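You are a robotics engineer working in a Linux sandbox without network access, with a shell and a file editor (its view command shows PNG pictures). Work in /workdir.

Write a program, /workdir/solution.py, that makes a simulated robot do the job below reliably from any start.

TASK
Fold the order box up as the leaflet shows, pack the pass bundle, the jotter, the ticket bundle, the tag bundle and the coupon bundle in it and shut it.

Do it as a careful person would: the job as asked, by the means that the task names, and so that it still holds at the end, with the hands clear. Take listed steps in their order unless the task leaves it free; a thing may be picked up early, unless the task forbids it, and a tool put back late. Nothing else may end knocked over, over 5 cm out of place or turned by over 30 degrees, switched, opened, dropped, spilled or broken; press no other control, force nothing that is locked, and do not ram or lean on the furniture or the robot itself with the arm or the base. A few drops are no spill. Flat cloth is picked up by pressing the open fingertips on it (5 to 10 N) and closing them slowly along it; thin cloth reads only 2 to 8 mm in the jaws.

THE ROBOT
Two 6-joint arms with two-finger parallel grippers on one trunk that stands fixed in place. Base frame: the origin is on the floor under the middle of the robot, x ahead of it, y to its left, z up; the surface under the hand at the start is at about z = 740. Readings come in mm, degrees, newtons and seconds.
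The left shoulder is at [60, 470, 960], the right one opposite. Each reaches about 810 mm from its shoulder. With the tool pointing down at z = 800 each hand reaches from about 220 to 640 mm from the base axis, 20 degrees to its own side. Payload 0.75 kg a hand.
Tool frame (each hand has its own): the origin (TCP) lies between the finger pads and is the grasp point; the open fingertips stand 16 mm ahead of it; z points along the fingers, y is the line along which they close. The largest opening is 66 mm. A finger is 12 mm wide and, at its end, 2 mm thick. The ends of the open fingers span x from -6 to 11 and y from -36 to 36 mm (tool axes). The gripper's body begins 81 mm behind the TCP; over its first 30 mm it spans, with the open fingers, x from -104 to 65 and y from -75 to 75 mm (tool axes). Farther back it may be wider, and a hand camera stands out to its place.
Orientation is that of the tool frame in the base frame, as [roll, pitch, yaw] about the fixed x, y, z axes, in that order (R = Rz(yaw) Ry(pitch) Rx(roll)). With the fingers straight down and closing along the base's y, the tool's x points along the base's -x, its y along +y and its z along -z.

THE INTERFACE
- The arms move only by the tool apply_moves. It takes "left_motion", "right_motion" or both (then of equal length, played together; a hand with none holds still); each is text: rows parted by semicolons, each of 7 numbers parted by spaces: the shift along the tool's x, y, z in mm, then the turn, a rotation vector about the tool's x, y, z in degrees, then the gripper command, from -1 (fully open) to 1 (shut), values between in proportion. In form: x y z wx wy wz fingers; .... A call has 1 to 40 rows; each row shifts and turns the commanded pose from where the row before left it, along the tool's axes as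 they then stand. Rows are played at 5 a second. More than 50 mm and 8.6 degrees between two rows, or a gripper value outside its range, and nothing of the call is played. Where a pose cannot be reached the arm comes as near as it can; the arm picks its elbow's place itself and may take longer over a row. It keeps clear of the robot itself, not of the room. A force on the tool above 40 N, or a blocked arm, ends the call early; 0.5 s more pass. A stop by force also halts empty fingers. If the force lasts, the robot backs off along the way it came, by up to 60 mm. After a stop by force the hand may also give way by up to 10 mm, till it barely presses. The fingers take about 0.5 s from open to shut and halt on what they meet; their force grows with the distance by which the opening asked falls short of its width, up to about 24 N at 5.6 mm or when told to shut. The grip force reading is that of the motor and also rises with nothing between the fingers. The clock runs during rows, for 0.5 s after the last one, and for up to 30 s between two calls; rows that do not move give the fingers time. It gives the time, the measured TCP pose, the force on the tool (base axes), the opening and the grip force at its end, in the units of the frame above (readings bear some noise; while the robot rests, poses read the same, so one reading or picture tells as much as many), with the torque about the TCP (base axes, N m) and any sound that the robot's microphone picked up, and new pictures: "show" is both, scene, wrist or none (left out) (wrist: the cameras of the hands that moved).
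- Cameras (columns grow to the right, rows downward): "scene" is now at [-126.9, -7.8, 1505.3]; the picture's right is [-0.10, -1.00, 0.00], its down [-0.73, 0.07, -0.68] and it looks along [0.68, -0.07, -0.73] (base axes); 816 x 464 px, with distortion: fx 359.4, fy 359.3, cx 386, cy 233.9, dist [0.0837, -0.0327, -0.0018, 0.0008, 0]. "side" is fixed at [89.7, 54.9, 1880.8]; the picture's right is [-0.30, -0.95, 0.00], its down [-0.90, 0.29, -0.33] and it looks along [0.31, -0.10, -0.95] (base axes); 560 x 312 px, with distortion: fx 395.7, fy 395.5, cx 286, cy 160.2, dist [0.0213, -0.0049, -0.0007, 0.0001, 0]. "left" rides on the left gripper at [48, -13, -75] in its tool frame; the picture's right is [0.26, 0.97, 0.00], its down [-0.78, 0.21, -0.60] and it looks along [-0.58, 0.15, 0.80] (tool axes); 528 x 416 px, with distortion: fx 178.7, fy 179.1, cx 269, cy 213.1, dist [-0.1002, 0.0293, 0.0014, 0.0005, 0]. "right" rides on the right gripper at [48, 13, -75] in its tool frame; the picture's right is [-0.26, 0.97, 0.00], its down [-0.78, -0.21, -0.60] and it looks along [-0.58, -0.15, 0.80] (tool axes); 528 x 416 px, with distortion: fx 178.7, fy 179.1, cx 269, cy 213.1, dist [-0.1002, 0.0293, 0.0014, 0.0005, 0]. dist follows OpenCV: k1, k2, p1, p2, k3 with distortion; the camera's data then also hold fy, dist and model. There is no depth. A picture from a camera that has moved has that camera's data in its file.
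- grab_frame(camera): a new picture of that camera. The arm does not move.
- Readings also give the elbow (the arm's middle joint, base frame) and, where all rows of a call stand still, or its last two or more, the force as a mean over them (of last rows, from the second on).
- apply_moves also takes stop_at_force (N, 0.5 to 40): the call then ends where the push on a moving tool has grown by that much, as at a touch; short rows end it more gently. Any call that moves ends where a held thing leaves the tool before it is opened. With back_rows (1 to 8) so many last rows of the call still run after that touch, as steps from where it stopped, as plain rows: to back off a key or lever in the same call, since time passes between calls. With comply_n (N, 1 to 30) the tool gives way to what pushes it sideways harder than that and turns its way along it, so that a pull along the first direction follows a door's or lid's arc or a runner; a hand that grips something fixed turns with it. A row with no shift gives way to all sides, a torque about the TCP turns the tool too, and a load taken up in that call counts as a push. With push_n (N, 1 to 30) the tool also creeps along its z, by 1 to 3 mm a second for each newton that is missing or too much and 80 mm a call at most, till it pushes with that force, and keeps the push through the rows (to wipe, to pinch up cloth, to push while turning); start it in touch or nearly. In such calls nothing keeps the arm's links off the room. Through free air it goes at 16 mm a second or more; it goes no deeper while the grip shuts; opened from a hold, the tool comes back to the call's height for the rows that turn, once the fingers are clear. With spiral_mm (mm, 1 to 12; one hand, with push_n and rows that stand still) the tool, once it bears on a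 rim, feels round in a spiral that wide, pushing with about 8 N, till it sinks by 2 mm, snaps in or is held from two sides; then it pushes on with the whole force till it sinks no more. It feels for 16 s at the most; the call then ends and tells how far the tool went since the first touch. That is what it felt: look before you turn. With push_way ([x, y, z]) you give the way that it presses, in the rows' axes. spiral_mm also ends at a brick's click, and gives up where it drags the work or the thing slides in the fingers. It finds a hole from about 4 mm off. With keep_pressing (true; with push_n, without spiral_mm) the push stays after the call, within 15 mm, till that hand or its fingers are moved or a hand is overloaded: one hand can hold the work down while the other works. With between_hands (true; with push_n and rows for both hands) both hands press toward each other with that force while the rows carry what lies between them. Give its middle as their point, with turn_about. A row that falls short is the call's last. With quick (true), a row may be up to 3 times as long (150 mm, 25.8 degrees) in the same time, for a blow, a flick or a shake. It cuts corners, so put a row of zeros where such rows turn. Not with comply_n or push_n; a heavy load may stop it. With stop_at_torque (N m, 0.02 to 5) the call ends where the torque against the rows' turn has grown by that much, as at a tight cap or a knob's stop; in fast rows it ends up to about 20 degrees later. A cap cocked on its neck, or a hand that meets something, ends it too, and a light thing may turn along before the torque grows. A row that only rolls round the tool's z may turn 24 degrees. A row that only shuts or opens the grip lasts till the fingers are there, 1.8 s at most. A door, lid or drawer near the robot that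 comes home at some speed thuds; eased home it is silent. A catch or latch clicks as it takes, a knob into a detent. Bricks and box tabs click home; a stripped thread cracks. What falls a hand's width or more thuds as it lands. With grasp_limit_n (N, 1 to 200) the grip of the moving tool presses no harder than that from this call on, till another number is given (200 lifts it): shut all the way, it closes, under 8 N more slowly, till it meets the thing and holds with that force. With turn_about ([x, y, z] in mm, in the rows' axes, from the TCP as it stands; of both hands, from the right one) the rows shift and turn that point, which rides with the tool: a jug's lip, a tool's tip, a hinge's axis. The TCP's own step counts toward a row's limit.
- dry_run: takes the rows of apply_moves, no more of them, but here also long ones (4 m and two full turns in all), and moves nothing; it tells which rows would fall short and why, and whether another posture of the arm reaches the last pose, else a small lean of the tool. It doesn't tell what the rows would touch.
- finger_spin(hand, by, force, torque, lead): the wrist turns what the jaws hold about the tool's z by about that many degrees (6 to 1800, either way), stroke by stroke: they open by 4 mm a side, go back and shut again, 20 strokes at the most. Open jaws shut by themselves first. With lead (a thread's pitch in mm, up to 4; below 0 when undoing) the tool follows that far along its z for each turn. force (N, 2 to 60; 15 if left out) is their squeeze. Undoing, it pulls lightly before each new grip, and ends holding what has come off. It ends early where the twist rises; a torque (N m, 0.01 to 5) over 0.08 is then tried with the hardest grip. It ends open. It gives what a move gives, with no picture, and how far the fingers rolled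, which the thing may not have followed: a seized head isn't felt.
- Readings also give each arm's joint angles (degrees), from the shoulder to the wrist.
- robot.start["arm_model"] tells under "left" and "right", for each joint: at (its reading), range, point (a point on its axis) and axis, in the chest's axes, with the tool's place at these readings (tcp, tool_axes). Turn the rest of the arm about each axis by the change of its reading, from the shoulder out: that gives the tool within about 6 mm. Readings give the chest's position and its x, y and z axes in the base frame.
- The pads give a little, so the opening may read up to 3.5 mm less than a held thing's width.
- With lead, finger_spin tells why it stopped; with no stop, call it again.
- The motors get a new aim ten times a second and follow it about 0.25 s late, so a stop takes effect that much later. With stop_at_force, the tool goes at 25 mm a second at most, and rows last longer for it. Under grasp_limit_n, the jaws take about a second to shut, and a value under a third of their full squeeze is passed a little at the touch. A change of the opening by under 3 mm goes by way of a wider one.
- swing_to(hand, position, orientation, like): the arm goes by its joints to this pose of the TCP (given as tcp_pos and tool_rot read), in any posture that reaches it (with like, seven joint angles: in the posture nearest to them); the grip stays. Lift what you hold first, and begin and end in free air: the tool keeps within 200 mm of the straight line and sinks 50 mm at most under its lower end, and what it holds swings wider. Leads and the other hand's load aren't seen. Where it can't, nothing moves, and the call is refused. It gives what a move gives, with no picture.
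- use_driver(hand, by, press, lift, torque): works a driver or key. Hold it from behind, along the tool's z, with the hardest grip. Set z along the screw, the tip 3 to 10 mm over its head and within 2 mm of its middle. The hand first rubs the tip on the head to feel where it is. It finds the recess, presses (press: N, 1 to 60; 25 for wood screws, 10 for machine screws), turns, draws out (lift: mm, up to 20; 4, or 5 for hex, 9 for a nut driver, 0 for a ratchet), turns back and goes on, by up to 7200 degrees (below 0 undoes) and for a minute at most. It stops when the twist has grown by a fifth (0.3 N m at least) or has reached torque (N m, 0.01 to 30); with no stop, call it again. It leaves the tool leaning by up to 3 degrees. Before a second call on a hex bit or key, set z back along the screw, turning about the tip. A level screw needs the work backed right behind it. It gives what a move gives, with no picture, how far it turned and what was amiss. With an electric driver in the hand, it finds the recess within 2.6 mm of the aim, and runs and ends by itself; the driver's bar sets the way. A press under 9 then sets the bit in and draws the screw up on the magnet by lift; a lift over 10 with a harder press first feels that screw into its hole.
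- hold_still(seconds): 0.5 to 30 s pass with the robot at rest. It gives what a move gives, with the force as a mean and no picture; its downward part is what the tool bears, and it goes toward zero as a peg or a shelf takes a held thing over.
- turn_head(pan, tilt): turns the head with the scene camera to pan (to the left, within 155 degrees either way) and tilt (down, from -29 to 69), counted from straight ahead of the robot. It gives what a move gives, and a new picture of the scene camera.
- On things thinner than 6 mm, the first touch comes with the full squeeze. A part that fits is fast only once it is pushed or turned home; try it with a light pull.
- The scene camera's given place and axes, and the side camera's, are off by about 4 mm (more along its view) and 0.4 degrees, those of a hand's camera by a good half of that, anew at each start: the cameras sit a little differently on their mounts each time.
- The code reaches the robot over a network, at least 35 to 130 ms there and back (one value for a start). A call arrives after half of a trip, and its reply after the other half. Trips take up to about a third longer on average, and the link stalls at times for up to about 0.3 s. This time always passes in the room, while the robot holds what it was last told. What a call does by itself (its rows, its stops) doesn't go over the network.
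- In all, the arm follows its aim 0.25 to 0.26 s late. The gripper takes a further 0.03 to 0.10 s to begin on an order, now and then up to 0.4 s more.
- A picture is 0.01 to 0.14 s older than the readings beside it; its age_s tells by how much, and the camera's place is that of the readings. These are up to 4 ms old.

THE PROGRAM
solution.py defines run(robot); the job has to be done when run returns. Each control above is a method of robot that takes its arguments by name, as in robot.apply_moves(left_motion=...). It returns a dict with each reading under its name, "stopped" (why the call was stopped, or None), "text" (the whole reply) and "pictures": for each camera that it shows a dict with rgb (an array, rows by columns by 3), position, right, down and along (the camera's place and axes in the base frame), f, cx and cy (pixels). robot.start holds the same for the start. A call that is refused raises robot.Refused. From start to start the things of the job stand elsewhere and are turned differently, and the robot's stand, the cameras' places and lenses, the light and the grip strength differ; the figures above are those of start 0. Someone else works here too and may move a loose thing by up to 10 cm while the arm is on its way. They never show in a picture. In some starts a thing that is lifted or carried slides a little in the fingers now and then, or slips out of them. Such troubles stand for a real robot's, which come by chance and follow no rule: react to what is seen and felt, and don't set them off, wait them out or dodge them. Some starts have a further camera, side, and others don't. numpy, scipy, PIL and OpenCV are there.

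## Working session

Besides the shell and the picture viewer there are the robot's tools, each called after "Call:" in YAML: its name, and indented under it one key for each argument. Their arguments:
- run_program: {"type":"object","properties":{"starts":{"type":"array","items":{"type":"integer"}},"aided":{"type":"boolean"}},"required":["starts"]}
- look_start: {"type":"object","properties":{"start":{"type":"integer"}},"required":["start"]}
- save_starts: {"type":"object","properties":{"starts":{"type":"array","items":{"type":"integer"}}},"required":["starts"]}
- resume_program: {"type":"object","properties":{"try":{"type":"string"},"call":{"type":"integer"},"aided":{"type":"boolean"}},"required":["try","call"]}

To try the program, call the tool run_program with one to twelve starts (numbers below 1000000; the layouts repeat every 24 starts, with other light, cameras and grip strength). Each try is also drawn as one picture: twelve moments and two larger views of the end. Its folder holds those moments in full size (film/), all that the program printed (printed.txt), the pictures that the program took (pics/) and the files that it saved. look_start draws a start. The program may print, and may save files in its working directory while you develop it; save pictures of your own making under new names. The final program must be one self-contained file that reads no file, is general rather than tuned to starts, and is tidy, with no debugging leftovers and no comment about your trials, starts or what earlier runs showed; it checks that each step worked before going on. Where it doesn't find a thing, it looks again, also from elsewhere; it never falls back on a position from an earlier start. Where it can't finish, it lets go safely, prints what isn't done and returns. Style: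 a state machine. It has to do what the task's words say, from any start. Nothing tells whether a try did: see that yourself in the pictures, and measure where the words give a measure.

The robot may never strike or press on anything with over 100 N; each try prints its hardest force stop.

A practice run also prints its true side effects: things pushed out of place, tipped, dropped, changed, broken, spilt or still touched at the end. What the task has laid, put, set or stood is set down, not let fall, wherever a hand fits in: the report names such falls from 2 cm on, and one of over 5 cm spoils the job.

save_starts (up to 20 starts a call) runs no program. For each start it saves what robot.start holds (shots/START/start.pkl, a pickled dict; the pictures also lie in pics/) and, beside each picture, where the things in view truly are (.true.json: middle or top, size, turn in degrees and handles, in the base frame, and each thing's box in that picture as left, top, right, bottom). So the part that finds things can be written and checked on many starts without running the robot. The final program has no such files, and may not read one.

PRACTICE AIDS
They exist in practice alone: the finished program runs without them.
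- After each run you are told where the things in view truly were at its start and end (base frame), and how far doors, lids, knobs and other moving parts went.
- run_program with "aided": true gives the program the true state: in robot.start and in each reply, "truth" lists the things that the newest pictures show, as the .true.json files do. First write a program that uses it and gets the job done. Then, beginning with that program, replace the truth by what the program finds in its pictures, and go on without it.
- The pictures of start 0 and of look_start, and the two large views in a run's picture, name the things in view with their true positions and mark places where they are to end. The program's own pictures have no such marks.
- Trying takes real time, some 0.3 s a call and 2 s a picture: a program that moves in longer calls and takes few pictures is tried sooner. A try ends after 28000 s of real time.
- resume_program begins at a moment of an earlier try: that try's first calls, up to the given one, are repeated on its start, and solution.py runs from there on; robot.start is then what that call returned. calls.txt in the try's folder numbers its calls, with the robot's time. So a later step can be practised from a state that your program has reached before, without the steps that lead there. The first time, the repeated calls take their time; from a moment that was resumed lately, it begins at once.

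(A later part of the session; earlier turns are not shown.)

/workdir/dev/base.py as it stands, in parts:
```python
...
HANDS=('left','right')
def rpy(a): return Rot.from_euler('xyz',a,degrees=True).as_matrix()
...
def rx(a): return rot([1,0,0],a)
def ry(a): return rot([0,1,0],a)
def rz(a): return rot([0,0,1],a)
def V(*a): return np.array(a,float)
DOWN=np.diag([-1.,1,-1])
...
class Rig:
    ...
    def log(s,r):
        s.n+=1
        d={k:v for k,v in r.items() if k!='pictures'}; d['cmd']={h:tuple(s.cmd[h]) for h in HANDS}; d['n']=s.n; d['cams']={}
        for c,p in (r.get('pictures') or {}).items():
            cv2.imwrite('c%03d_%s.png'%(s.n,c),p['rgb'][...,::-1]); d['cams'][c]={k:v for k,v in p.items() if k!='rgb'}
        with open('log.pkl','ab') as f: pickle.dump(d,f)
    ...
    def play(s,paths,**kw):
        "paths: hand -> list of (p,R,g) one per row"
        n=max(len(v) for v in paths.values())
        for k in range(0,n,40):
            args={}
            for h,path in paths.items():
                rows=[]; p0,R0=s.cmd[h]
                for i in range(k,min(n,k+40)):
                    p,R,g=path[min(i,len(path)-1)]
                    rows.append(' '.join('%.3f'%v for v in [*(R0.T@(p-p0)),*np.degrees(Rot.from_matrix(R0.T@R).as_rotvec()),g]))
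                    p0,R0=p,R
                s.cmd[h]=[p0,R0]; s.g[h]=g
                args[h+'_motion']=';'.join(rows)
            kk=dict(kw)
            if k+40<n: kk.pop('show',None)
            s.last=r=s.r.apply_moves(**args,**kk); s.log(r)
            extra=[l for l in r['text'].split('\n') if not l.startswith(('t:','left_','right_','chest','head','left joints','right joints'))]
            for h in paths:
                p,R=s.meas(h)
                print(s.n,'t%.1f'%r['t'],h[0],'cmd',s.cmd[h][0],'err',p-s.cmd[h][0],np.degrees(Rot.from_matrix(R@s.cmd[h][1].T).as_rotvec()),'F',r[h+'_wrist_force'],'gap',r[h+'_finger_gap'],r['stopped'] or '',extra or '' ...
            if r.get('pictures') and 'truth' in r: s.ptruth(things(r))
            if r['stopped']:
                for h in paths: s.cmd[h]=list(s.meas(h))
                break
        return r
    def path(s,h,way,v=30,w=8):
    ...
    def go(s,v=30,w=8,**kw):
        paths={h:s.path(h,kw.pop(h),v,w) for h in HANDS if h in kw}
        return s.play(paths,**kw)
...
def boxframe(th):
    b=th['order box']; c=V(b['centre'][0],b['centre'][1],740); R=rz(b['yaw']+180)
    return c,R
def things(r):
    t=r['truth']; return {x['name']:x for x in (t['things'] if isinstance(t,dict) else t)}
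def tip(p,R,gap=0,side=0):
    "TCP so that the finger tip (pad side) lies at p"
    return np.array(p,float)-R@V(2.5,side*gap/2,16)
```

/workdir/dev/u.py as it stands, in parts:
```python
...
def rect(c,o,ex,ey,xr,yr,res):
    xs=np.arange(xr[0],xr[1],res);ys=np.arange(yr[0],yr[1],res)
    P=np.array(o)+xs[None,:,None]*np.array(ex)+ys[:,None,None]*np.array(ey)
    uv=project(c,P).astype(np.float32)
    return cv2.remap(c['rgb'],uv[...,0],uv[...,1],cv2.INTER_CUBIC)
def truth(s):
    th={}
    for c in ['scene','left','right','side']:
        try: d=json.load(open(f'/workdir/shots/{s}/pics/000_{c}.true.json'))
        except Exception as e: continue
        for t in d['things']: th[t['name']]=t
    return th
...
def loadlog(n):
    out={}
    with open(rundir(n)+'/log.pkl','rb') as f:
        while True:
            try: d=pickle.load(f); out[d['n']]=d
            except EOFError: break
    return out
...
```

```bash
cd /workdir; python3 - <<'E'
import sys; sys.path.insert(0,'/workdir/dev')
from u import *
from scipy.spatial.transform import Rotation as Rot
ims=[]
for s,h in ((0,'left'),(0,'right'),(5,'left')):
    st=pickle.load(open(f'/workdir/shots/{s}/start.pkl','rb'))
    c=st['pictures'][h]; R=Rot.from_euler('xyz',st[h+'_tool_rot'],degrees=True).as_matrix(); p=np.array(st[h+'_tcp_pos'])
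    print(R.T@(c['position']-p),R.T@c['right'],R.T@c['down'],R.T@c['along'],c['f'],c['cx'],c['cy'],c['dist'])
    row=[]
    for y in (33,-33):
        im=rect(c,p+R@np.array([0,y,0]),R[:,0],R[:,2],(-40,40),(-80,25),0.2)
        im=(255*(im/255.)**0.5).astype(np.uint8).copy()
        for x in range(-40,40,10): cv2.line(im,((x+40)*5,0),((x+40)*5,600),(255,0,0) if x==0 else (0,120,255))
        for z in range(-80,25,10): cv2.line(im,(0,(z+80)*5),(600,(z+80)*5),(255,0,0) if z==0 else (0,120,255))
        row.append(im)
    ims.append(np.vstack(row))
Image.fromarray(np.hstack(ims)).save('/workdir/pics/a.png')
E
```

```text
[ 48.08012594 -13.23505625 -74.8505496 ] [2.55972517e-01 9.66639062e-01 5.42794992e-04] [-0.77546999  0.20569945 -0.59702152] [-0.57716438  0.15239826  0.80221555] 178.7 269.0 213.1 [-0.1002  0.0293  0.0014  0.0005  0.    ]
[ 47.88913562  12.23296008 -74.43007038] [-2.56215012e-01  9.66695117e-01  4.34600290e-04] [-0.77549429 -0.20518446 -0.59705109] [-0.57714748 -0.15339601  0.80217791] 178.7 269.0 213.1 [-0.1002  0.0293  0.0014  0.0005  0.    ]
[ 47.80790134 -12.61777752 -75.06914319] [ 0.25601166  0.96672048 -0.00096902] [-0.77520914  0.20459036 -0.59768949] [-0.57752667  0.15371381  0.80171496] 178.7 269.0 213.1 [-0.1002  0.0293  0.0014  0.0005  0.    ]
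```

View /workdir/pics/a.png

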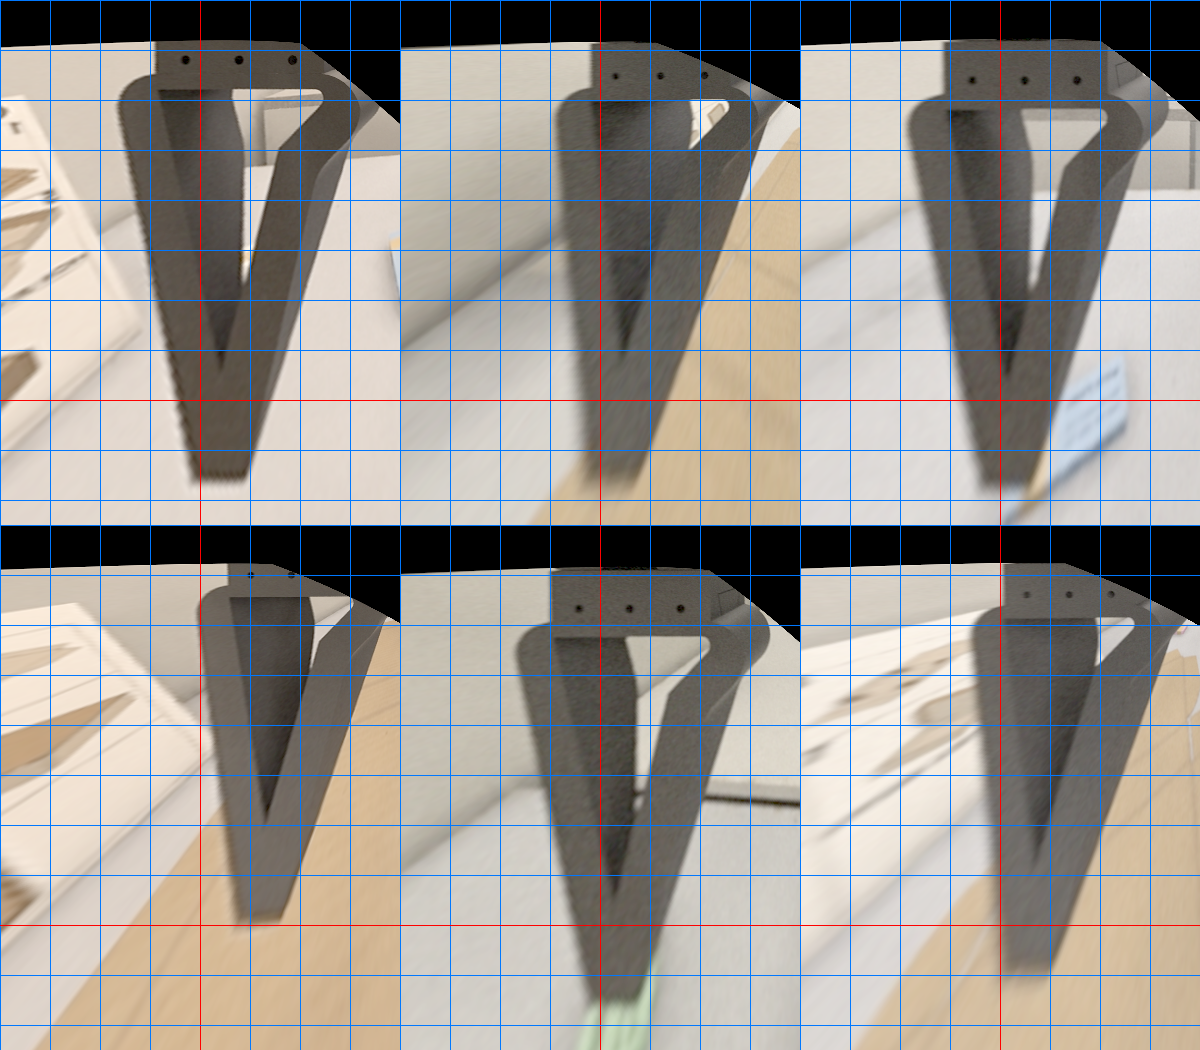

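```bash
cd /workdir; cat > dev/kin.py <<'E'
SHOULDER={'left':V(60,470,960),'right':V(60,-470,960)}
UPPER,FORE,HAND,BEND=305.94,300.0,199.7,np.arctan2(60,300)
def _ry(a): c,s=np.cos(a),np.sin(a); return np.array([[c,0,s],[0,1,0],[-s,0,c]])
def _rz(a): c,s=np.cos(a),np.sin(a); return np.array([[c,-s,0],[s,c,0],[0,0,1]])
def fk(h,q,full=False):
    R1=_rz(q[0]); o=SHOULDER[h]
    e=o+R1@_ry(q[1]+BEND)@V(0,0,UPPER)
    R3=R1@_ry(q[1]+q[2]); w=e+R3[:,2]*FORE
    R4=R3@_rz(q[3]); R=R4@_ry(q[4])@_rz(q[5]); p=w+R[:,2]*HAND
    if full: return p,R,np.array([o,o,e,w,w,w]),np.array([R1[:,2],R1[:,1],R1[:,1],R3[:,2],R4[:,1],R[:,2]])
    return p,R
def jac(h,q):
    p,R,pts,ax=fk(h,q,True)
    return np.vstack([np.cross(ax,p-pts).T,ax.T])
def reach(h,p,R): return np.linalg.norm(p-R[:,2]*HAND-SHOULDER[h])
def ik(h,p,R):
    d=p-R[:,2]*HAND-SHOULDER[h]; r=np.hypot(d[0],d[1]); L=min(np.linalg.norm(d),UPPER+FORE-0.2)
    q1=np.arctan2(d[1],d[0])
    a=np.arctan2(r,d[2])-np.arccos((UPPER**2+L*L-FORE**2)/(2*UPPER*L))
    b=np.pi-np.arccos((UPPER**2+FORE**2-L*L)/(2*UPPER*FORE))
    q2=a-BEND; q3=b+BEND
    M=(_rz(q1)@_ry(q2+q3)).T@R
    return np.array([q1,q2,q3,np.arctan2(M[1,2],M[0,2]),np.arccos(np.clip(M[2,2],-1,1)),np.arctan2(M[2,1],-M[2,0])])
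def joints(r,h):
    q=np.radians(np.delete(r[h+'_joint angles'],2))
    return q*V(-1,1,1,-1,1,-1) if h=='left' else q
E
python3 - <<'E'
import sys; sys.path.insert(0,'/workdir/dev')
from u import *
exec(open('/workdir/dev/base.py').read()); exec(open('/workdir/dev/kin.py').read())
np.set_printoptions(precision=2)
for h in HANDS:
  D=[];T=[];E=[]
  for n in (6,7,8,9):
    L=loadlog(n)
    for k,d in L.items():
        if h+'_tcp_pos' not in d or (n==8 and k>26): continue
        p=np.array(d[h+'_tcp_pos']);R=rpy(d[h+'_tool_rot'])
        q=ik(h,p,R); qc=ik(h,*d['cmd'][h]); E.append(np.degrees(q-joints(d,h)))
        J=jac(h,q); tau=J[:3].T@d[h+'_wrist_force']/1000+J[3:].T@d[h+'_torque']
        D.append(np.degrees(q-qc));T.append(tau)
        if n==9: print(h,k,D[-1],tau)
  D=np.array(D);T=np.array(T); print('ik-joints',np.mean(E,0),np.std(E,0))
  for j in range(6):
    A=np.c_[D[:,j],np.ones(len(D))]; x=np.linalg.lstsq(A,T[:,j],rcond=None)[0]; print(h,j,'Nm/rad',x[0]*57.3,'off',x[1],'res',np.std(A@x-T[:,j]))
E
```

```text
left 1 [ 0.15  0.63 -0.49 -0.4   0.46  0.2 ] [-0.28  0.05 -1.66 -0.04 -0.99  0.03]
left 2 [ 0.15  0.59 -0.44 -0.4   0.43  0.2 ] [-0.02  0.34 -1.45  0.05 -1.01  0.02]
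left 4 [-0.35 -0.35 -0.15 -0.35  0.7  -0.03] [-0.27 -0.53  0.17  0.02  0.46  0.05]
left 5 [-0.35 -0.41  0.04 -0.59  0.68  0.02] [-0.64 -1.19  0.89  0.16  0.99 -0.02]
left 6 [ 2.85 -0.65  0.53 -0.16  0.55  0.37] [ 3.13 -1.67  2.16  1.08  0.26 -0.01]
left 7 [ 2.35  1.3   0.24 -0.16 -0.19  0.72] [ 2.84  2.03  1.47  0.89 -1.23 -0.01]
left 8 [ 2.72  1.3   0.52 -0.14 -0.14  0.86] [ 3.54  1.98  1.85  1.16 -1.28  0.  ]
left 9 [ 2.97  1.24  0.71  0.01 -0.01  0.81] [ 3.48  1.87  2.79  1.43 -0.77  0.02]
left 10 [2.99 1.11 0.78 0.07 0.07 0.62] [ 3.03  1.46  2.71  1.34 -0.42 -0.03]
left 11 [2.69 0.74 0.63 0.03 0.05 0.3 ] [ 2.76  0.67  1.76  1.09 -0.4  -0.01]
left 12 [-0.2  -0.36 -0.44 -0.28  0.07 -0.19] [ 0.32 -1.2  -1.14 -0.31 -0.14  0.03]
left 13 [ 0.08  0.39  0.53 -0.62  0.51  0.22] [ 0.08  1.04  1.17  0.32  0.08 -0.06]
left 14 [ 0.02  0.04  0.53 -0.33  0.46 -0.05] [-0.42  0.5   1.23  0.34  0.52 -0.02]
left 15 [ 0.11 -0.4   0.5  -0.14  0.5   0.13] [-0.97  0.02  1.54  0.49  0.89  0.06]
left 16 [ 0.02 -0.48  0.51 -0.09  0.33 -0.21] [-0.7  -0.42  1.01  0.32  0.83  0.04]
left 17 [-0.37  0.89 -0.43 -0.64  0.17 -0.38] [ 0.49  0.89 -0.88 -0.31 -1.06 -0.05]
left 18 [-0.37  0.73 -0.16 -0.8   0.21 -0.21] [ 0.11  0.57 -0.17 -0.08 -0.45 -0.02]
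ik-joints [ 0.   -0.08  0.11  0.03 -0.05 -0.07] [0.04 0.04 0.05 0.11 0.05 0.11]
left 0 Nm/rad 63.6662672111306 off -0.016427323480969556 res 0.3965525222648319
left 1 Nm/rad 81.39660761552231 off -0.21206951690650766 res 0.6924143653421457
left 2 Nm/rad 170.97115656461816 off 0.11888484420075766 res 0.5812992603322689
left 3 Nm/rad -1.429529328892879 off 0.13560872618049352 res 0.5117493885937768
left 4 Nm/rad 64.42951382778152 off -0.44027606683237513 res 0.6794015543985913
left 5 Nm/rad 2.8272863254741245 off -0.006536287393000266 res 0.048161927850282504
right 1 [ 0.17 -0.29 -0.5  -0.58  0.71  0.81] [-0.08 -1.02 -0.04 -0.03  0.42 -0.05]
right 2 [ 0.15 -1.44 -1.39  0.15  0.97  0.88] [-0.14 -8.66 -3.35  0.86  0.73  0.05]
right 4 [ 0.13 -1.41 -1.39  0.32  0.93  0.72] [-0.5  -8.47 -3.3   0.74  0.66 -0.01]
right 5 [ 0.12 -1.39 -1.42  0.31  0.95  0.73] [ 0.4  -8.48 -3.62  0.95  0.56  0.01]
right 6 [ 0.06 -1.49 -1.28  0.3   0.8   0.75] [-0.31 -9.53 -4.01  0.96  0.48  0.01]
right 7 [ 0.06 -1.49 -1.28  0.3   0.8   0.75] [-0.62 -9.87 -3.85  0.9   0.63  0.05]
right 8 [ 0.05 -1.47 -1.31  0.29  0.82  0.76] [-1.04 -9.71 -3.85  0.85  0.54  0.05]
right 9 [ 0.04 -1.47 -1.31  0.29  0.83  0.75] [ 0.11 -9.35 -3.55  0.95  0.81  0.05]
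right 10 [ 0.02 -1.47 -1.31  0.3   0.84  0.73] [-0.3  -9.57 -4.03  0.99  0.48  0.06]
right 11 [-0.03 -1.4  -1.36  0.31  0.79  0.75] [-0.39 -9.41 -3.89  0.92  0.47  0.04]
right 12 [-0.02 -1.38 -1.39  0.3   0.8   0.77] [-0.37 -9.1  -3.55  0.86  0.66  0.04]
right 13 [-0.05 -1.4  -1.32  0.49  0.74  0.59] [-0.46 -9.3  -3.88  0.94  0.51  0.05]
right 14 [-0.04 -1.38 -1.35  0.47  0.75  0.61] [ 0.07 -9.32 -3.82  1.    0.59  0.05]
right 15 [-0.05 -1.37 -1.38  0.46  0.77  0.62] [ -0.08 -10.28  -4.6    1.14   0.33   0.05]
right 16 [-0.04 -1.35 -1.41  0.45  0.77  0.64] [-0.09 -9.13 -3.9   0.97  0.44  0.05]
right 17 [-0.02 -1.41 -1.29  0.46  0.62  0.63] [ 0.   -8.44 -3.39  0.89  0.6   0.03]
right 18 [-0.01 -1.36 -1.42  0.4   0.67  0.7 ] [-0.12 -9.36 -4.17  1.06  0.31  0.07]
ik-joints [-0.01 -0.08  0.11  0.09 -0.03 -0.05] [0.03 0.04 0.06 0.06 0.05 0.07]
right 0 Nm/rad 51.743242039295914 off -0.049035186615980074 res 0.3546788429969821
right 1 Nm/rad 354.5742991227813 off -0.7232376195338596 res 0.7126968992118681
right 2 Nm/rad 183.49619124109668 off 1.112252892928431 res 0.9257987382594787
right 3 Nm/rad 61.99499121959808 off 0.633053996222293 res 0.1602464423422927
right 4 Nm/rad 103.13002301984383 off -0.8534820691150325 res 0.21244675208016628
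right 5 Nm/rad 3.5399260126876277 off -0.016036120366960435 res 0.027159323941162248
```

```bash
cd /workdir; python3 - <<'E'
s=open('dev/base.py').read()
s=s.replace("def tip(p,R,gap=0,side=0):","def tip(p,R,gap=0,side=0,x=3):").replace("V(2.5,side*gap/2,16)","V(x,side*gap/2,16)")
s=s.replace("        s.n=0\n","        s.n=0\n        if RESUME:\n            s.n=RESUME['n']; s.g=RESUME['g']; s.cmd={h:[np.array(a) for a in RESUME['cmd'][h]] for h in HANDS}\n")
s=s.replace("d['n']=s.n;","d['n']=s.n; d['g']=dict(s.g);")
open('dev/base.py','w').write(s)
E
cat > dev/b.py <<'E'
#!/usr/bin/env python3
import sys; sys.path.insert(0,'/workdir/dev')
from u import *
res=None
if len(sys.argv)>2:
    d=loadlog(sys.argv[2])[int(sys.argv[3])]
    res={'n':d['n'],'g':d['g'],'cmd':{h:[np.array(a).tolist() for a in v] for h,v in d['cmd'].items()}}
src='RESUME=%r\n'%(res,)+''.join(open('/workdir/dev/'+f).read() for f in ('base.py','kin.py',sys.argv[1]))
open('/workdir/solution.py','w').write(src)
E
chmod +x dev/b.py
cat > dev/e1.py <<'E'
def run(robot):
    g=Rig(robot)
    c,B=boxframe(things(robot.start))
    W=lambda *p:c+B@V(*p)
    Rr=B@rx(40)@DOWN@rz(-90)
    g.go(right=[(tip(W(20,0,120),Rr),Rr,1),(tip(W(20,0,20),Rr),Rr,1)],left=[(V(330,300,950),DOWN,-1)])
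    g.go(right=[(tip(W(17,-5,-20),Rr),Rr,1)]*2,v=8)
    c,B=boxframe(g.truth())
    Rl=B@rz(-15)@ry(-15)@rx(-20)@DOWN@rz(90)
    T=lambda *p:(tip(W(*p),Rl,66,-1,8),Rl,-1)
    g.go(left=[T(-160,20,120),T(-160,20,20)])
    g.go(left=[T(-160,20,-2)]*2,v=5)
    g.go(left=[T(-124,28,-1)]*2,v=3,show='both')
    for x,z in ((-124,12),(-122,18),(-120,24),(-117,30),(-112,35),(-106,38),(-100,40)):
        g.go(left=[T(x,28,z)]*2,v=3,show='both')
    g.go(left=[T(-170,20,32)]*2,v=10,show='both')
E
dev/b.py e1.py
```

```text
(no output)
```

Call:
run_program:
  starts: [15]
  aided: true

```text
start 15: the program ran to its end; ended at 28 s after 14 calls; force stops 0; side effects: none; picture: runs/010_start15/film.png
truly, at the start (base frame, mm): order box middle [465.0, 72.0, 741.0], turned -175.0 degrees; pass bundle middle [376.0, 459.0, 748.0], turned 115.0 degrees; order box inside top [465.0, 70.0, 743.0], turned -175.0 degrees; jotter middle [514.0, 382.0, 748.0], turned -151.0 degrees; ticket bundle middle [559.0, -406.0, 748.0], turned -77.0 degrees; tag bundle middle [312.0, -467.0, 748.0], turned 70.0 degrees; coupon bundle middle [345.0, -328.0, 748.0], turned 119.0 degrees; order box right front ear middle [332.0, 178.0, 741.0], turned to -0.0 degrees (shut 90.0, open 0.0); order box right side middle [343.0, 61.0, 741.0], turned to 0.0 degrees (shut 90.0, open 0.0); order box right lid wing middle [375.0, -170.0, 741.0], turned to 0.0 degrees (shut 90.0, open 0.0); order box front wall middle [454.0, 189.0, 741.0], turned to -0.0 degrees (shut 90.0, open 0.0); order box wall top middle [451.0, 218.0, 741.0], turned to -0.0 degrees (shut 90.0, open 0.0); order box right back ear middle [354.0, -56.0, 741.0], turned to 0.0 degrees (shut 90.0, open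 0.0); order box inner wall middle [448.0, 246.0, 741.0], turned to -0.0 degrees (shut 90.0, open 0.0); order box lid middle [486.0, -156.0, 741.0], turned to 0.0 degrees (shut 90.0, open 0.0); order box back wall middle [476.0, -45.0, 741.0], turned to -0.0 degrees (shut 90.0, open 0.0)
truly, at the end (base frame, mm): order box middle [481.0, 77.0, 742.0], turned -178.0 degrees; pass bundle middle [376.0, 459.0, 748.0], turned 115.0 degrees; order box inside top [481.0, 75.0, 743.0], turned -178.0 degrees; jotter middle [514.0, 382.0, 748.0], turned -151.0 degrees; ticket bundle middle [559.0, -406.0, 748.0], turned -77.0 degrees; tag bundle middle [312.0, -467.0, 748.0], turned 70.0 degrees; coupon bundle middle [345.0, -328.0, 748.0], turned 119.0 degrees; order box right side middle [358.0, 72.0, 742.0], turned to -0.1 degrees (shut 90.0, open 0.0); order box back wall middle [485.0, -40.0, 742.0], turned to -0.0 degrees (shut 90.0, open 0.0); order box left side middle [603.0, 82.0, 742.0], turned to -0.0 degrees (shut 90.0, open 0.0); order box right front ear middle [354.0, 190.0, 742.0], turned to 0.0 degrees (shut 90.0, open 0.0); order box right back ear middle [363.0, -44.0, 742.0], turned to 0.0 degrees (shut 90.0, open 0.0); order box front wall middle [476.0, 194.0, 742.0], turned to 0.0 degrees (shut 90.0, open 0.0); order box left back ear middle [607.0, -35.0, 742.0], turned to 0.0 degrees (shut 90.0, open 0.0); order box wall top middle [475.0, 223.0, 742.0], turned to -0.0 degrees (shut 90.0, open 0.0); order box left front ear middle [598.0, 199.0, 742.0], turned to 0.1 degrees (shut 90.0, open 0.0)
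truly, parts that move: order box right front ear turns from 90 (shut) to 0 (open) degrees: -0 at the start, -0 to -0 on the way, 0 at the end; order box right side turns from 90 (shut) to 0 (open) degrees: 0 at the start, -0.1 to 0 on the way, -0.1 at the end; order box right lid wing turns from 90 (shut) to 0 (open) degrees: 0 at the start, 0 to 0 on the way, 0 at the end; order box front wall turns from 90 (shut) to 0 (open) degrees: -0 at the start, -0 to -0 on the way, 0 at the end; order box wall top turns from 90 (shut) to 0 (open) degrees: -0 at the start, -0 to -0 on the way, -0 at the end; order box right back ear turns from 90 (shut) to 0 (open) degrees: 0 at the start, 0 to 0 on the way, 0 at the end; order box inner wall turns from 90 (shut) to 0 (open) degrees: -0 at the start, -0 to -0 on the way, -0 at the end; order box lid turns from 90 (shut) to 0 (open) degrees: 0 at the start, 0 to 0 on the way, 0 at the end
1 t4.0 l cmd [330. 300. 950.] err [ 0.8 -1.  -1. ] [-0.   0.7  0.1] F [4.4, -3.7, 0.1] gap 65.9  ['right hand out of reach, approached as far as the arm can: row 17 (row 17: joint 2 at its end (1 is at the shoulder); short by 17.0 mm and 0.0 degrees)']
1 t4.0 r cmd [485.6  65.8 774.2] err [-0.7  1.6 24.4] [ 0.1 -0.4  0.1] F [0.1, -0.8, 2.9] gap 0.0  ['right hand out of reach, approached as far as the arm can: row 17 (row 17: joint 2 at its end (1 is at the shoulder); short by 17.0 mm and 0.0 degrees)']
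2 t5.4 r cmd [483.1  60.5 734.2] err [-2.1  3.1 38.3] [ 0.2 -0.1  0. ] F [2.6, 2.1, 0.5] gap 0.0  ['right hand out of reach, approached as far as the arm can: row 4 (row 4: joint 2 at its end (1 is at the shoulder); short by 7.0 mm and 0.0 degrees)']
   TRUTH 3 ([465.0, 72.0, 741.0], 5.0, 0) {}
4 t9.8 l cmd [330.4  71.2 785.7] err [ 2.3 -2.8  5.8] [-0.4 -0.6  0. ] F [0.6, -1.4, 2.1] gap 65.9  
5 t11.6 l cmd [330.4  71.2 763.7] err [ 1.1 -2.7  5.9] [-0.3 -0.3 -0.3] F [-0.9, 2.1, 6.5] gap 65.9  
6 t15.0 l cmd [365.5  82.3 764.7] err [-7.3 -6.7  4.6] [-0.5  0.2 -0.3] F [-8.3, 4.4, 6.0] gap 65.9  
   TRUTH 6 ([478.0, 74.0, 742.0], 3.0, 0) {}
7 t16.9 l cmd [365.5  82.3 777.7] err [-4.6 -0.5 -8.6] [ 0.8  0.9 -0.2] F [-0.7, -1.2, -3.8] gap 65.9  
   TRUTH 7 ([480.0, 77.0, 742.0], 2.0, 0) {}
8 t18.3 l cmd [367.5  82.5 783.7] err [-3.   2.6 -9.5] [0.8 0.9 0. ] F [0.6, 0.1, -3.7] gap 65.9  
   TRUTH 8 ([481.0, 77.0, 742.0], 2.0, 0) {}
9 t19.8 l cmd [369.5  82.7 789.7] err [-3.8  2.3 -9.9] [ 0.8  0.9 -0.1] F [0.1, -0.2, -5.1] gap 65.9  
   TRUTH 9 ([481.0, 77.0, 742.0], 2.0, 0) {}
10 t21.2 l cmd [372.5  82.9 795.7] err [-3.6  2.6 -9.8] [ 0.8  0.9 -0.1] F [-0.1, 0.6, -4.5] gap 65.9  
   TRUTH 10 ([481.0, 77.0, 742.0], 2.0, 0) {}
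11 t22.7 l cmd [377.5  83.4 800.7] err [ -3.6   2.6 -10.2] [0.9 1.  0.1] F [0.3, 0.4, -2.6] gap 65.9  
   TRUTH 11 ([481.0, 77.0, 742.0], 2.0, 0) {}
12 t24.1 l cmd [383.5  83.9 803.7] err [-3.3  2.7 -9.1] [0.7 0.9 0.1] F [-0.9, 1.1, -3.5] gap 65.9  
   TRUTH 12 ([481.0, 77.0, 742.0], 2.0, 0) {}
13 t25.6 l cmd [389.4  84.4 805.7] err [-2.9  0.9 -5.9] [0.5 0.7 0. ] F [-2.2, 1.6, -1.7] gap 65.9  
   TRUTH 13 ([481.0, 77.0, 742.0], 2.0, 0) {}
14 t28.1 l cmd [320.4  70.4 797.7] err [ 0.9  0.6 -5.1] [ 0.6  0.4 -0. ] F [3.4, -4.3, -3.5] gap 65.9  
   TRUTH 14 ([481.0, 77.0, 742.0], 2.0, 0) {}
```

```bash
cd /workdir; cat >> dev/kin.py <<'E'
def margin(h,p,R):
    q=np.degrees(ik(h,p,R))
    return min((604-reach(h,p,R))/3,70-q[1],q[1]+104,178-q[2],126-q[4],175-abs(q[3]),175-abs(q[5]))
E
python3 - <<'E'
s=open('/workdir/dev/base.py').read()
s=s.replace("        n=max(len(v) for v in paths.values())\n","""        n=max(len(v) for v in paths.values())
        for h,path in paths.items():
            m=min(margin(h,p,R) for p,R,g in path)
            if m<1: print('!!! margin',h,m)
""")
s=s.replace("""extra=[l for l""","""extra=[l[:150] for l""")
open('/workdir/dev/base.py','w').write(s)
E
sed -i 's/Rr=B@rx(40)@DOWN@rz(-90)/Rr=B@rz(-40)@rx(40)@DOWN@rz(-90)/; s/W(20,0,/W(10,-5,/g; s/W(17,-5,-20)/W(5,-10,-20)/' dev/e1.py; dev/b.py e1.py
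```

```text
(no output)
```

Call:
run_program:
  starts: [15]
  aided: true

```text
start 15: the program ran to its end; ended at 28 s after 14 calls; force stops 0; side effects: order box is still touched; picture: runs/011_start15/film.png
truly, at the start (base frame, mm): order box middle [465.0, 72.0, 741.0], turned -175.0 degrees; pass bundle middle [376.0, 459.0, 748.0], turned 115.0 degrees; order box inside top [465.0, 70.0, 743.0], turned -175.0 degrees; jotter middle [514.0, 382.0, 748.0], turned -151.0 degrees; ticket bundle middle [559.0, -406.0, 748.0], turned -77.0 degrees; tag bundle middle [312.0, -467.0, 748.0], turned 70.0 degrees; coupon bundle middle [345.0, -328.0, 748.0], turned 119.0 degrees; order box right front ear middle [332.0, 178.0, 741.0], turned to -0.0 degrees (shut 90.0, open 0.0); order box right side middle [343.0, 61.0, 741.0], turned to 0.0 degrees (shut 90.0, open 0.0); order box right lid wing middle [375.0, -170.0, 741.0], turned to 0.0 degrees (shut 90.0, open 0.0); order box front wall middle [454.0, 189.0, 741.0], turned to -0.0 degrees (shut 90.0, open 0.0); order box wall top middle [451.0, 218.0, 741.0], turned to -0.0 degrees (shut 90.0, open 0.0); order box right back ear middle [354.0, -56.0, 741.0], turned to 0.0 degrees (shut 90.0, open 0.0); order box inner wall middle [448.0, 246.0, 741.0], turned to -0.0 degrees (shut 90.0, open 0.0); order box lid middle [486.0, -156.0, 741.0], turned to 0.0 degrees (shut 90.0, open 0.0); order box back wall middle [476.0, -45.0, 741.0], turned to -0.0 degrees (shut 90.0, open 0.0)
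truly, at the end (base frame, mm): order box middle [480.0, 71.0, 741.0], turned -175.0 degrees; pass bundle middle [376.0, 459.0, 748.0], turned 115.0 degrees; order box inside top [480.0, 69.0, 743.0], turned -175.0 degrees; jotter middle [514.0, 382.0, 748.0], turned -151.0 degrees; ticket bundle middle [559.0, -406.0, 748.0], turned -77.0 degrees; tag bundle middle [312.0, -467.0, 748.0], turned 70.0 degrees; coupon bundle middle [345.0, -328.0, 748.0], turned 119.0 degrees; order box right side middle [358.0, 61.0, 742.0], turned to 0.1 degrees (shut 90.0, open 0.0); order box back wall middle [489.0, -46.0, 741.0], turned to 0.0 degrees (shut 90.0, open 0.0); order box right front ear middle [349.0, 178.0, 742.0], turned to 0.0 degrees (shut 90.0, open 0.0); order box left side middle [602.0, 81.0, 742.0], turned to 0.3 degrees (shut 90.0, open 0.0); order box front wall middle [470.0, 188.0, 742.0], turned to 0.0 degrees (shut 90.0, open 0.0); order box right back ear middle [368.0, -55.0, 742.0], turned to 0.1 degrees (shut 90.0, open 0.0); order box left back ear middle [611.0, -36.0, 742.0], turned to 0.1 degrees (shut 90.0, open 0.0); order box wall top middle [468.0, 217.0, 742.0], turned to 0.0 degrees (shut 90.0, open 0.0); order box left front ear middle [592.0, 198.0, 742.0], turned to -0.0 degrees (shut 90.0, open 0.0)
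truly, parts that move: order box right front ear turns from 90 (shut) to 0 (open) degrees: -0 at the start, -0 to -0 on the way, 0 at the end; order box right side turns from 90 (shut) to 0 (open) degrees: 0 at the start, 0 to 0.1 on the way, 0.1 at the end; order box right lid wing turns from 90 (shut) to 0 (open) degrees: 0 at the start, 0 to 0 on the way, 0 at the end; order box front wall turns from 90 (shut) to 0 (open) degrees: -0 at the start, -0 to -0 on the way, 0 at the end; order box wall top turns from 90 (shut) to 0 (open) degrees: -0 at the start, -0 to -0 on the way, 0 at the end; order box right back ear turns from 90 (shut) to 0 (open) degrees: 0 at the start, 0 to 0.1 on the way, 0.1 at the end; order box inner wall turns from 90 (shut) to 0 (open) degrees: -0 at the start, -0 to -0 on the way, -0 at the end; order box lid turns from 90 (shut) to 0 (open) degrees: 0 at the start, 0 to 0 on the way, 0 at the end
1 t3.6 l cmd [330. 300. 950.] err [ 0.9 -1.  -0.9] [-0.   0.7  0.1] F [4.5, -3.8, 0.1] gap 65.9  
1 t3.6 r cmd [470.8  61.3 774.2] err [-0.8  1.7  3.9] [-0.  -0.1  0.3] F [-1.3, -2.1, 2.6] gap 0.0  
2 t5.6 r cmd [466.3  55.9 734.2] err [ 6.9 10.7 28.8] [ 2.3 -1.7  0.2] F [-7.0, -8.7, 19.0] gap 0.0  
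   TRUTH 3 ([469.0, 77.0, 741.0], 5.0, 0) {}
4 t10.0 l cmd [334.4  76.2 785.7] err [ 2.  -2.8  6.2] [-0.3 -0.7 -0.2] F [0.6, -1.4, 2.1] gap 65.9  
5 t11.8 l cmd [334.4  76.2 763.7] err [ 1.3 -2.4  5.8] [-0.1 -0.4 -0.3] F [-2.4, 4.1, 7.4] gap 65.9  
6 t15.2 l cmd [369.5  87.3 764.7] err [-23.8 -14.8   4.1] [-0.   0.6 -2.3] F [-17.7, 8.4, 11.8] gap 65.2  
   TRUTH 6 ([472.0, 76.0, 741.0], 5.0, 0) {}
7 t17.1 l cmd [369.5  87.3 777.7] err [-19.9  -8.7  -8.9] [ 1.3  0.5 -3.7] F [-8.2, 0.9, -0.7] gap 64.5  
   TRUTH 7 ([472.0, 76.0, 741.0], 5.0, 0) {}
8 t18.5 l cmd [371.5  87.5 783.7] err [-19.3  -5.1 -13.6] [ 1.2  1.7 -1.4] F [-5.9, -1.3, -4.5] gap 65.9  
   TRUTH 8 ([472.0, 76.0, 741.0], 5.0, 0) {}
9 t20.0 l cmd [373.5  87.7 789.7] err [-17.5  -2.  -16.7] [ 1.9  1.4 -2.6] F [-5.3, 0.7, -6.8] gap 64.8  
   TRUTH 9 ([472.0, 76.0, 741.0], 5.0, 0) {}
10 t21.4 l cmd [376.5  87.9 795.7] err [-19.7  -0.1 -20.1] [ 2.2  1.9 -2.3] F [-6.6, 1.1, -7.5] gap 64.5  
   TRUTH 10 ([472.0, 76.0, 741.0], 5.0, 0) {}
11 t22.9 l cmd [381.5  88.4 800.7] err [-20.9   0.  -21.3] [ 2.4  2.3 -2.4] F [-8.3, 3.7, -8.2] gap 64.3  
   TRUTH 11 ([474.0, 75.0, 741.0], 5.0, 0) {}
12 t24.4 l cmd [387.5  88.9 803.7] err [-22.1  -0.5 -20.2] [ 2.3  2.3 -2.2] F [-8.2, 4.9, -7.6] gap 64.1  
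   TRUTH 12 ([476.0, 73.0, 741.0], 5.0, 0) {}
13 t25.8 l cmd [393.4  89.4 805.7] err [-21.7  -1.5 -18. ] [ 2.   2.1 -2.3] F [-11.1, 4.7, -6.4] gap 64.0  
   TRUTH 13 ([480.0, 71.0, 741.0], 5.0, 0) {}
14 t28.3 l cmd [324.4  75.4 797.7] err [ 1.1  0.2 -5.4] [ 0.5  0.5 -0. ] F [3.8, -4.4, -3.3] gap 65.9  
   TRUTH 14 ([480.0, 71.0, 741.0], 5.0, 0) {}
```

```bash
cd /workdir; dev/m.py 11 6ls 10ls 13ls cols=2 size=700,550
```

```text
(no output)
```

View /workdir/pics/m.png

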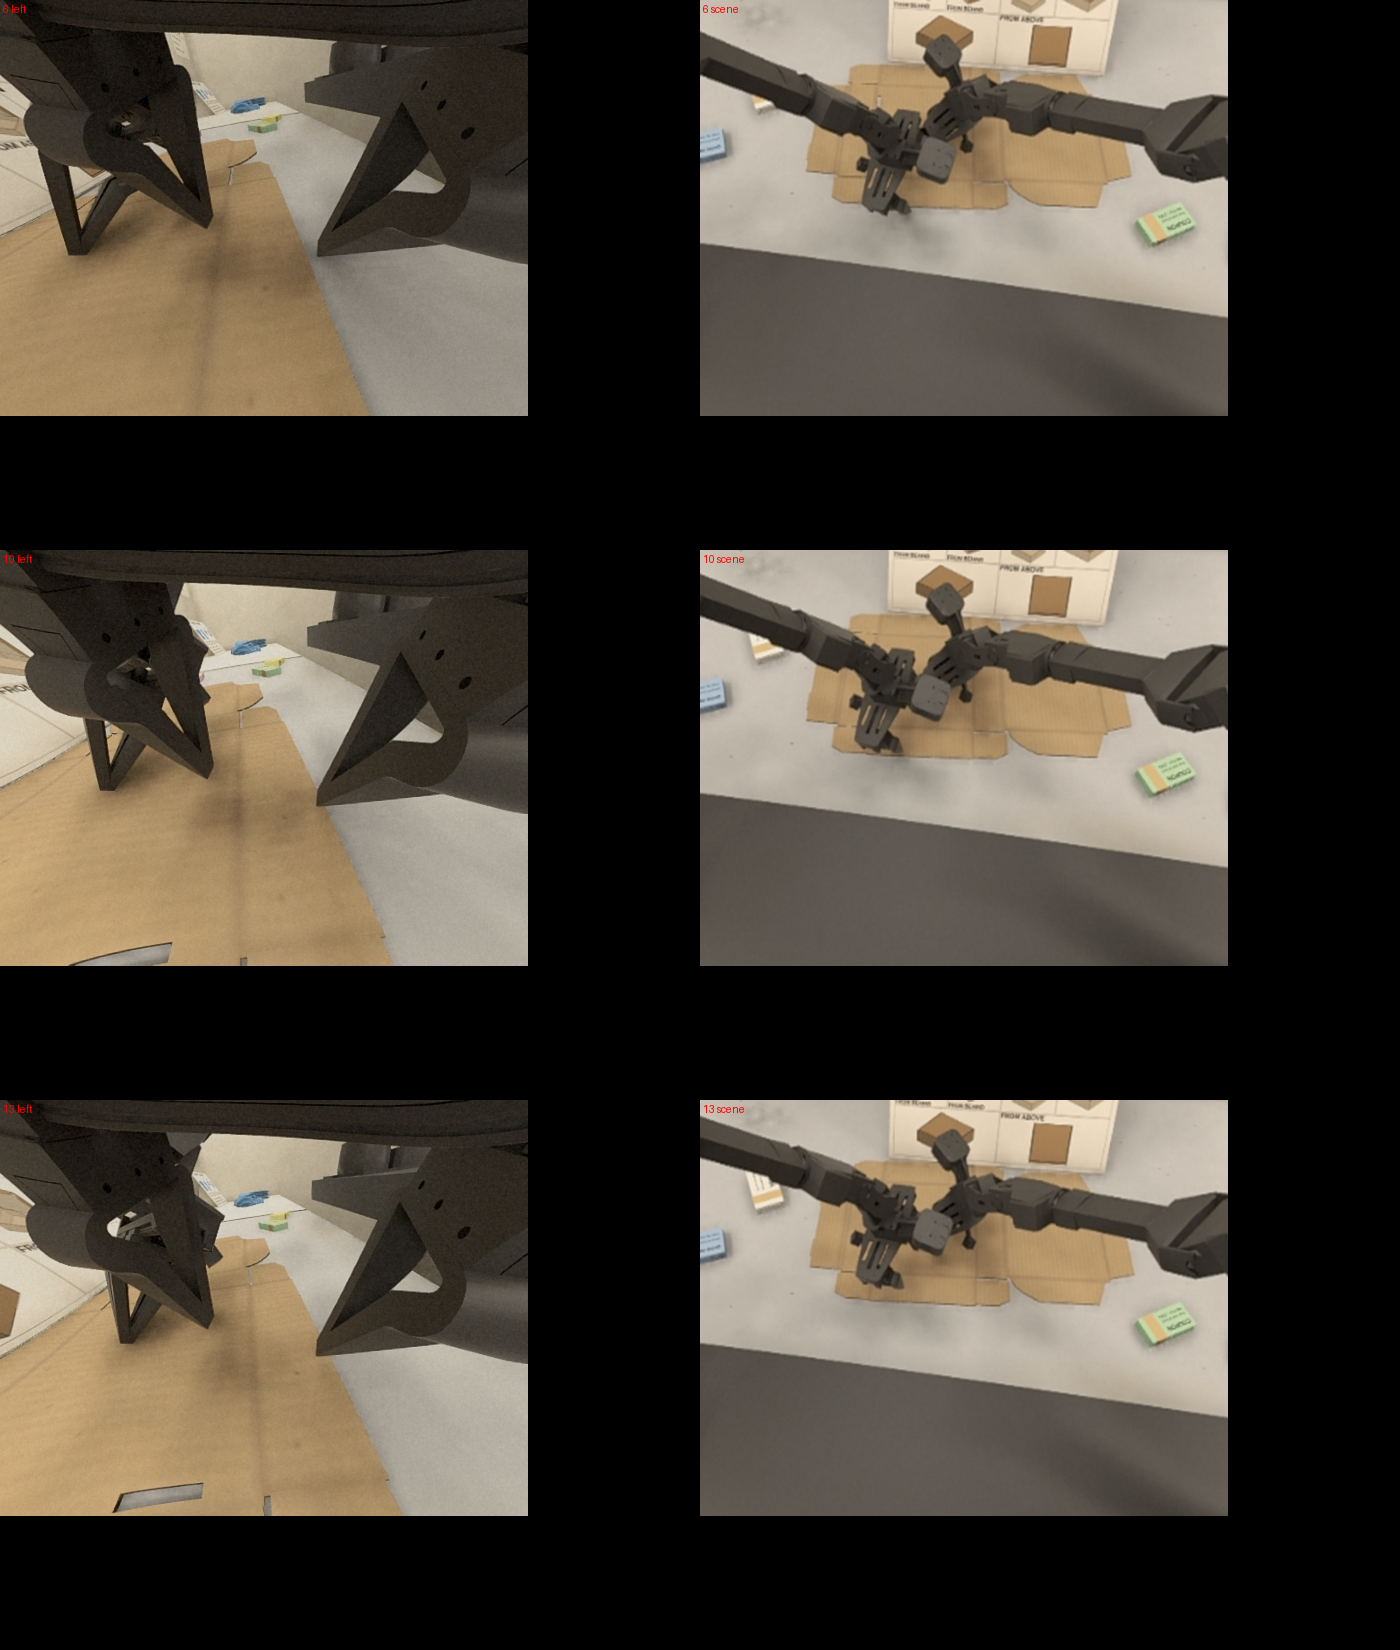

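```bash
cd /workdir; for g in osmesa egl; do MUJOCO_GL=$g python3 - <<'E' 2>&1 | tail -1
import mujoco
m=mujoco.MjModel.from_xml_string('<mujoco><worldbody><geom size="1"/></worldbody></mujoco>');d=mujoco.MjData(m);mujoco.mj_forward(m,d)
r=mujoco.Renderer(m,200,200);r.update_scene(d);print(r.render().mean())
E
done; which gcc g++ cc; python3 -c "import numba" 2>&1 | tail -1; lscpu | grep -i "model name"
```

```text
AttributeError: 'NoneType' object has no attribute 'glGetError'
AttributeError: 'NoneType' object has no attribute 'eglQueryString'
ModuleNotFoundError: No module named 'numba'which: no gcc in (/usr/local/sbin:/usr/local/bin:/usr/sbin:/usr/bin:/sbin:/bin)
which: no g++ in (/usr/local/sbin:/usr/local/bin:/usr/sbin:/usr/bin:/sbin:/bin)
which: no cc in (/usr/local/sbin:/usr/local/bin:/usr/sbin:/usr/bin:/sbin:/bin)
bash: lscpu: command not found
```

```bash
cd /workdir; cat > dev/e1.py <<'E'
def run(robot):
    g=Rig(robot)
    c,B=boxframe(things(robot.start))
    W=lambda *p:c+B@V(*p)
    Rr=B@rx(38)@DOWN@rz(-90)
    g.go(right=[(tip(W(20,-10,120),Rr),Rr,1),(tip(W(20,-10,20),Rr),Rr,1)],left=[(V(330,300,950),DOWN,-1)])
    g.go(right=[(tip(W(17,-18,-20),Rr),Rr,1)]*2,v=8)
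    c,B=boxframe(g.truth())
    Rl=B@rz(-12)@ry(-15)@rx(-20)@DOWN@rz(90)
    T=lambda *p:(tip(W(*p),Rl,66,-1,8),Rl,-1)
    g.go(left=[T(-160,35,120),T(-160,35,20)])
    g.go(left=[T(-160,35,-1)]*2,v=5)
    g.go(left=[T(-124,43,1)]*2,v=3,show='both')
    for x,z in ((-124,12),(-122,18),(-120,24),(-117,30),(-112,35),(-106,38),(-100,40)):
        g.go(left=[T(x,43,z)]*2,v=3,show='both')
    g.go(left=[T(-170,35,32)]*2,v=10,show='both')
E
dev/b.py e1.py
```

```text
(no output)
```

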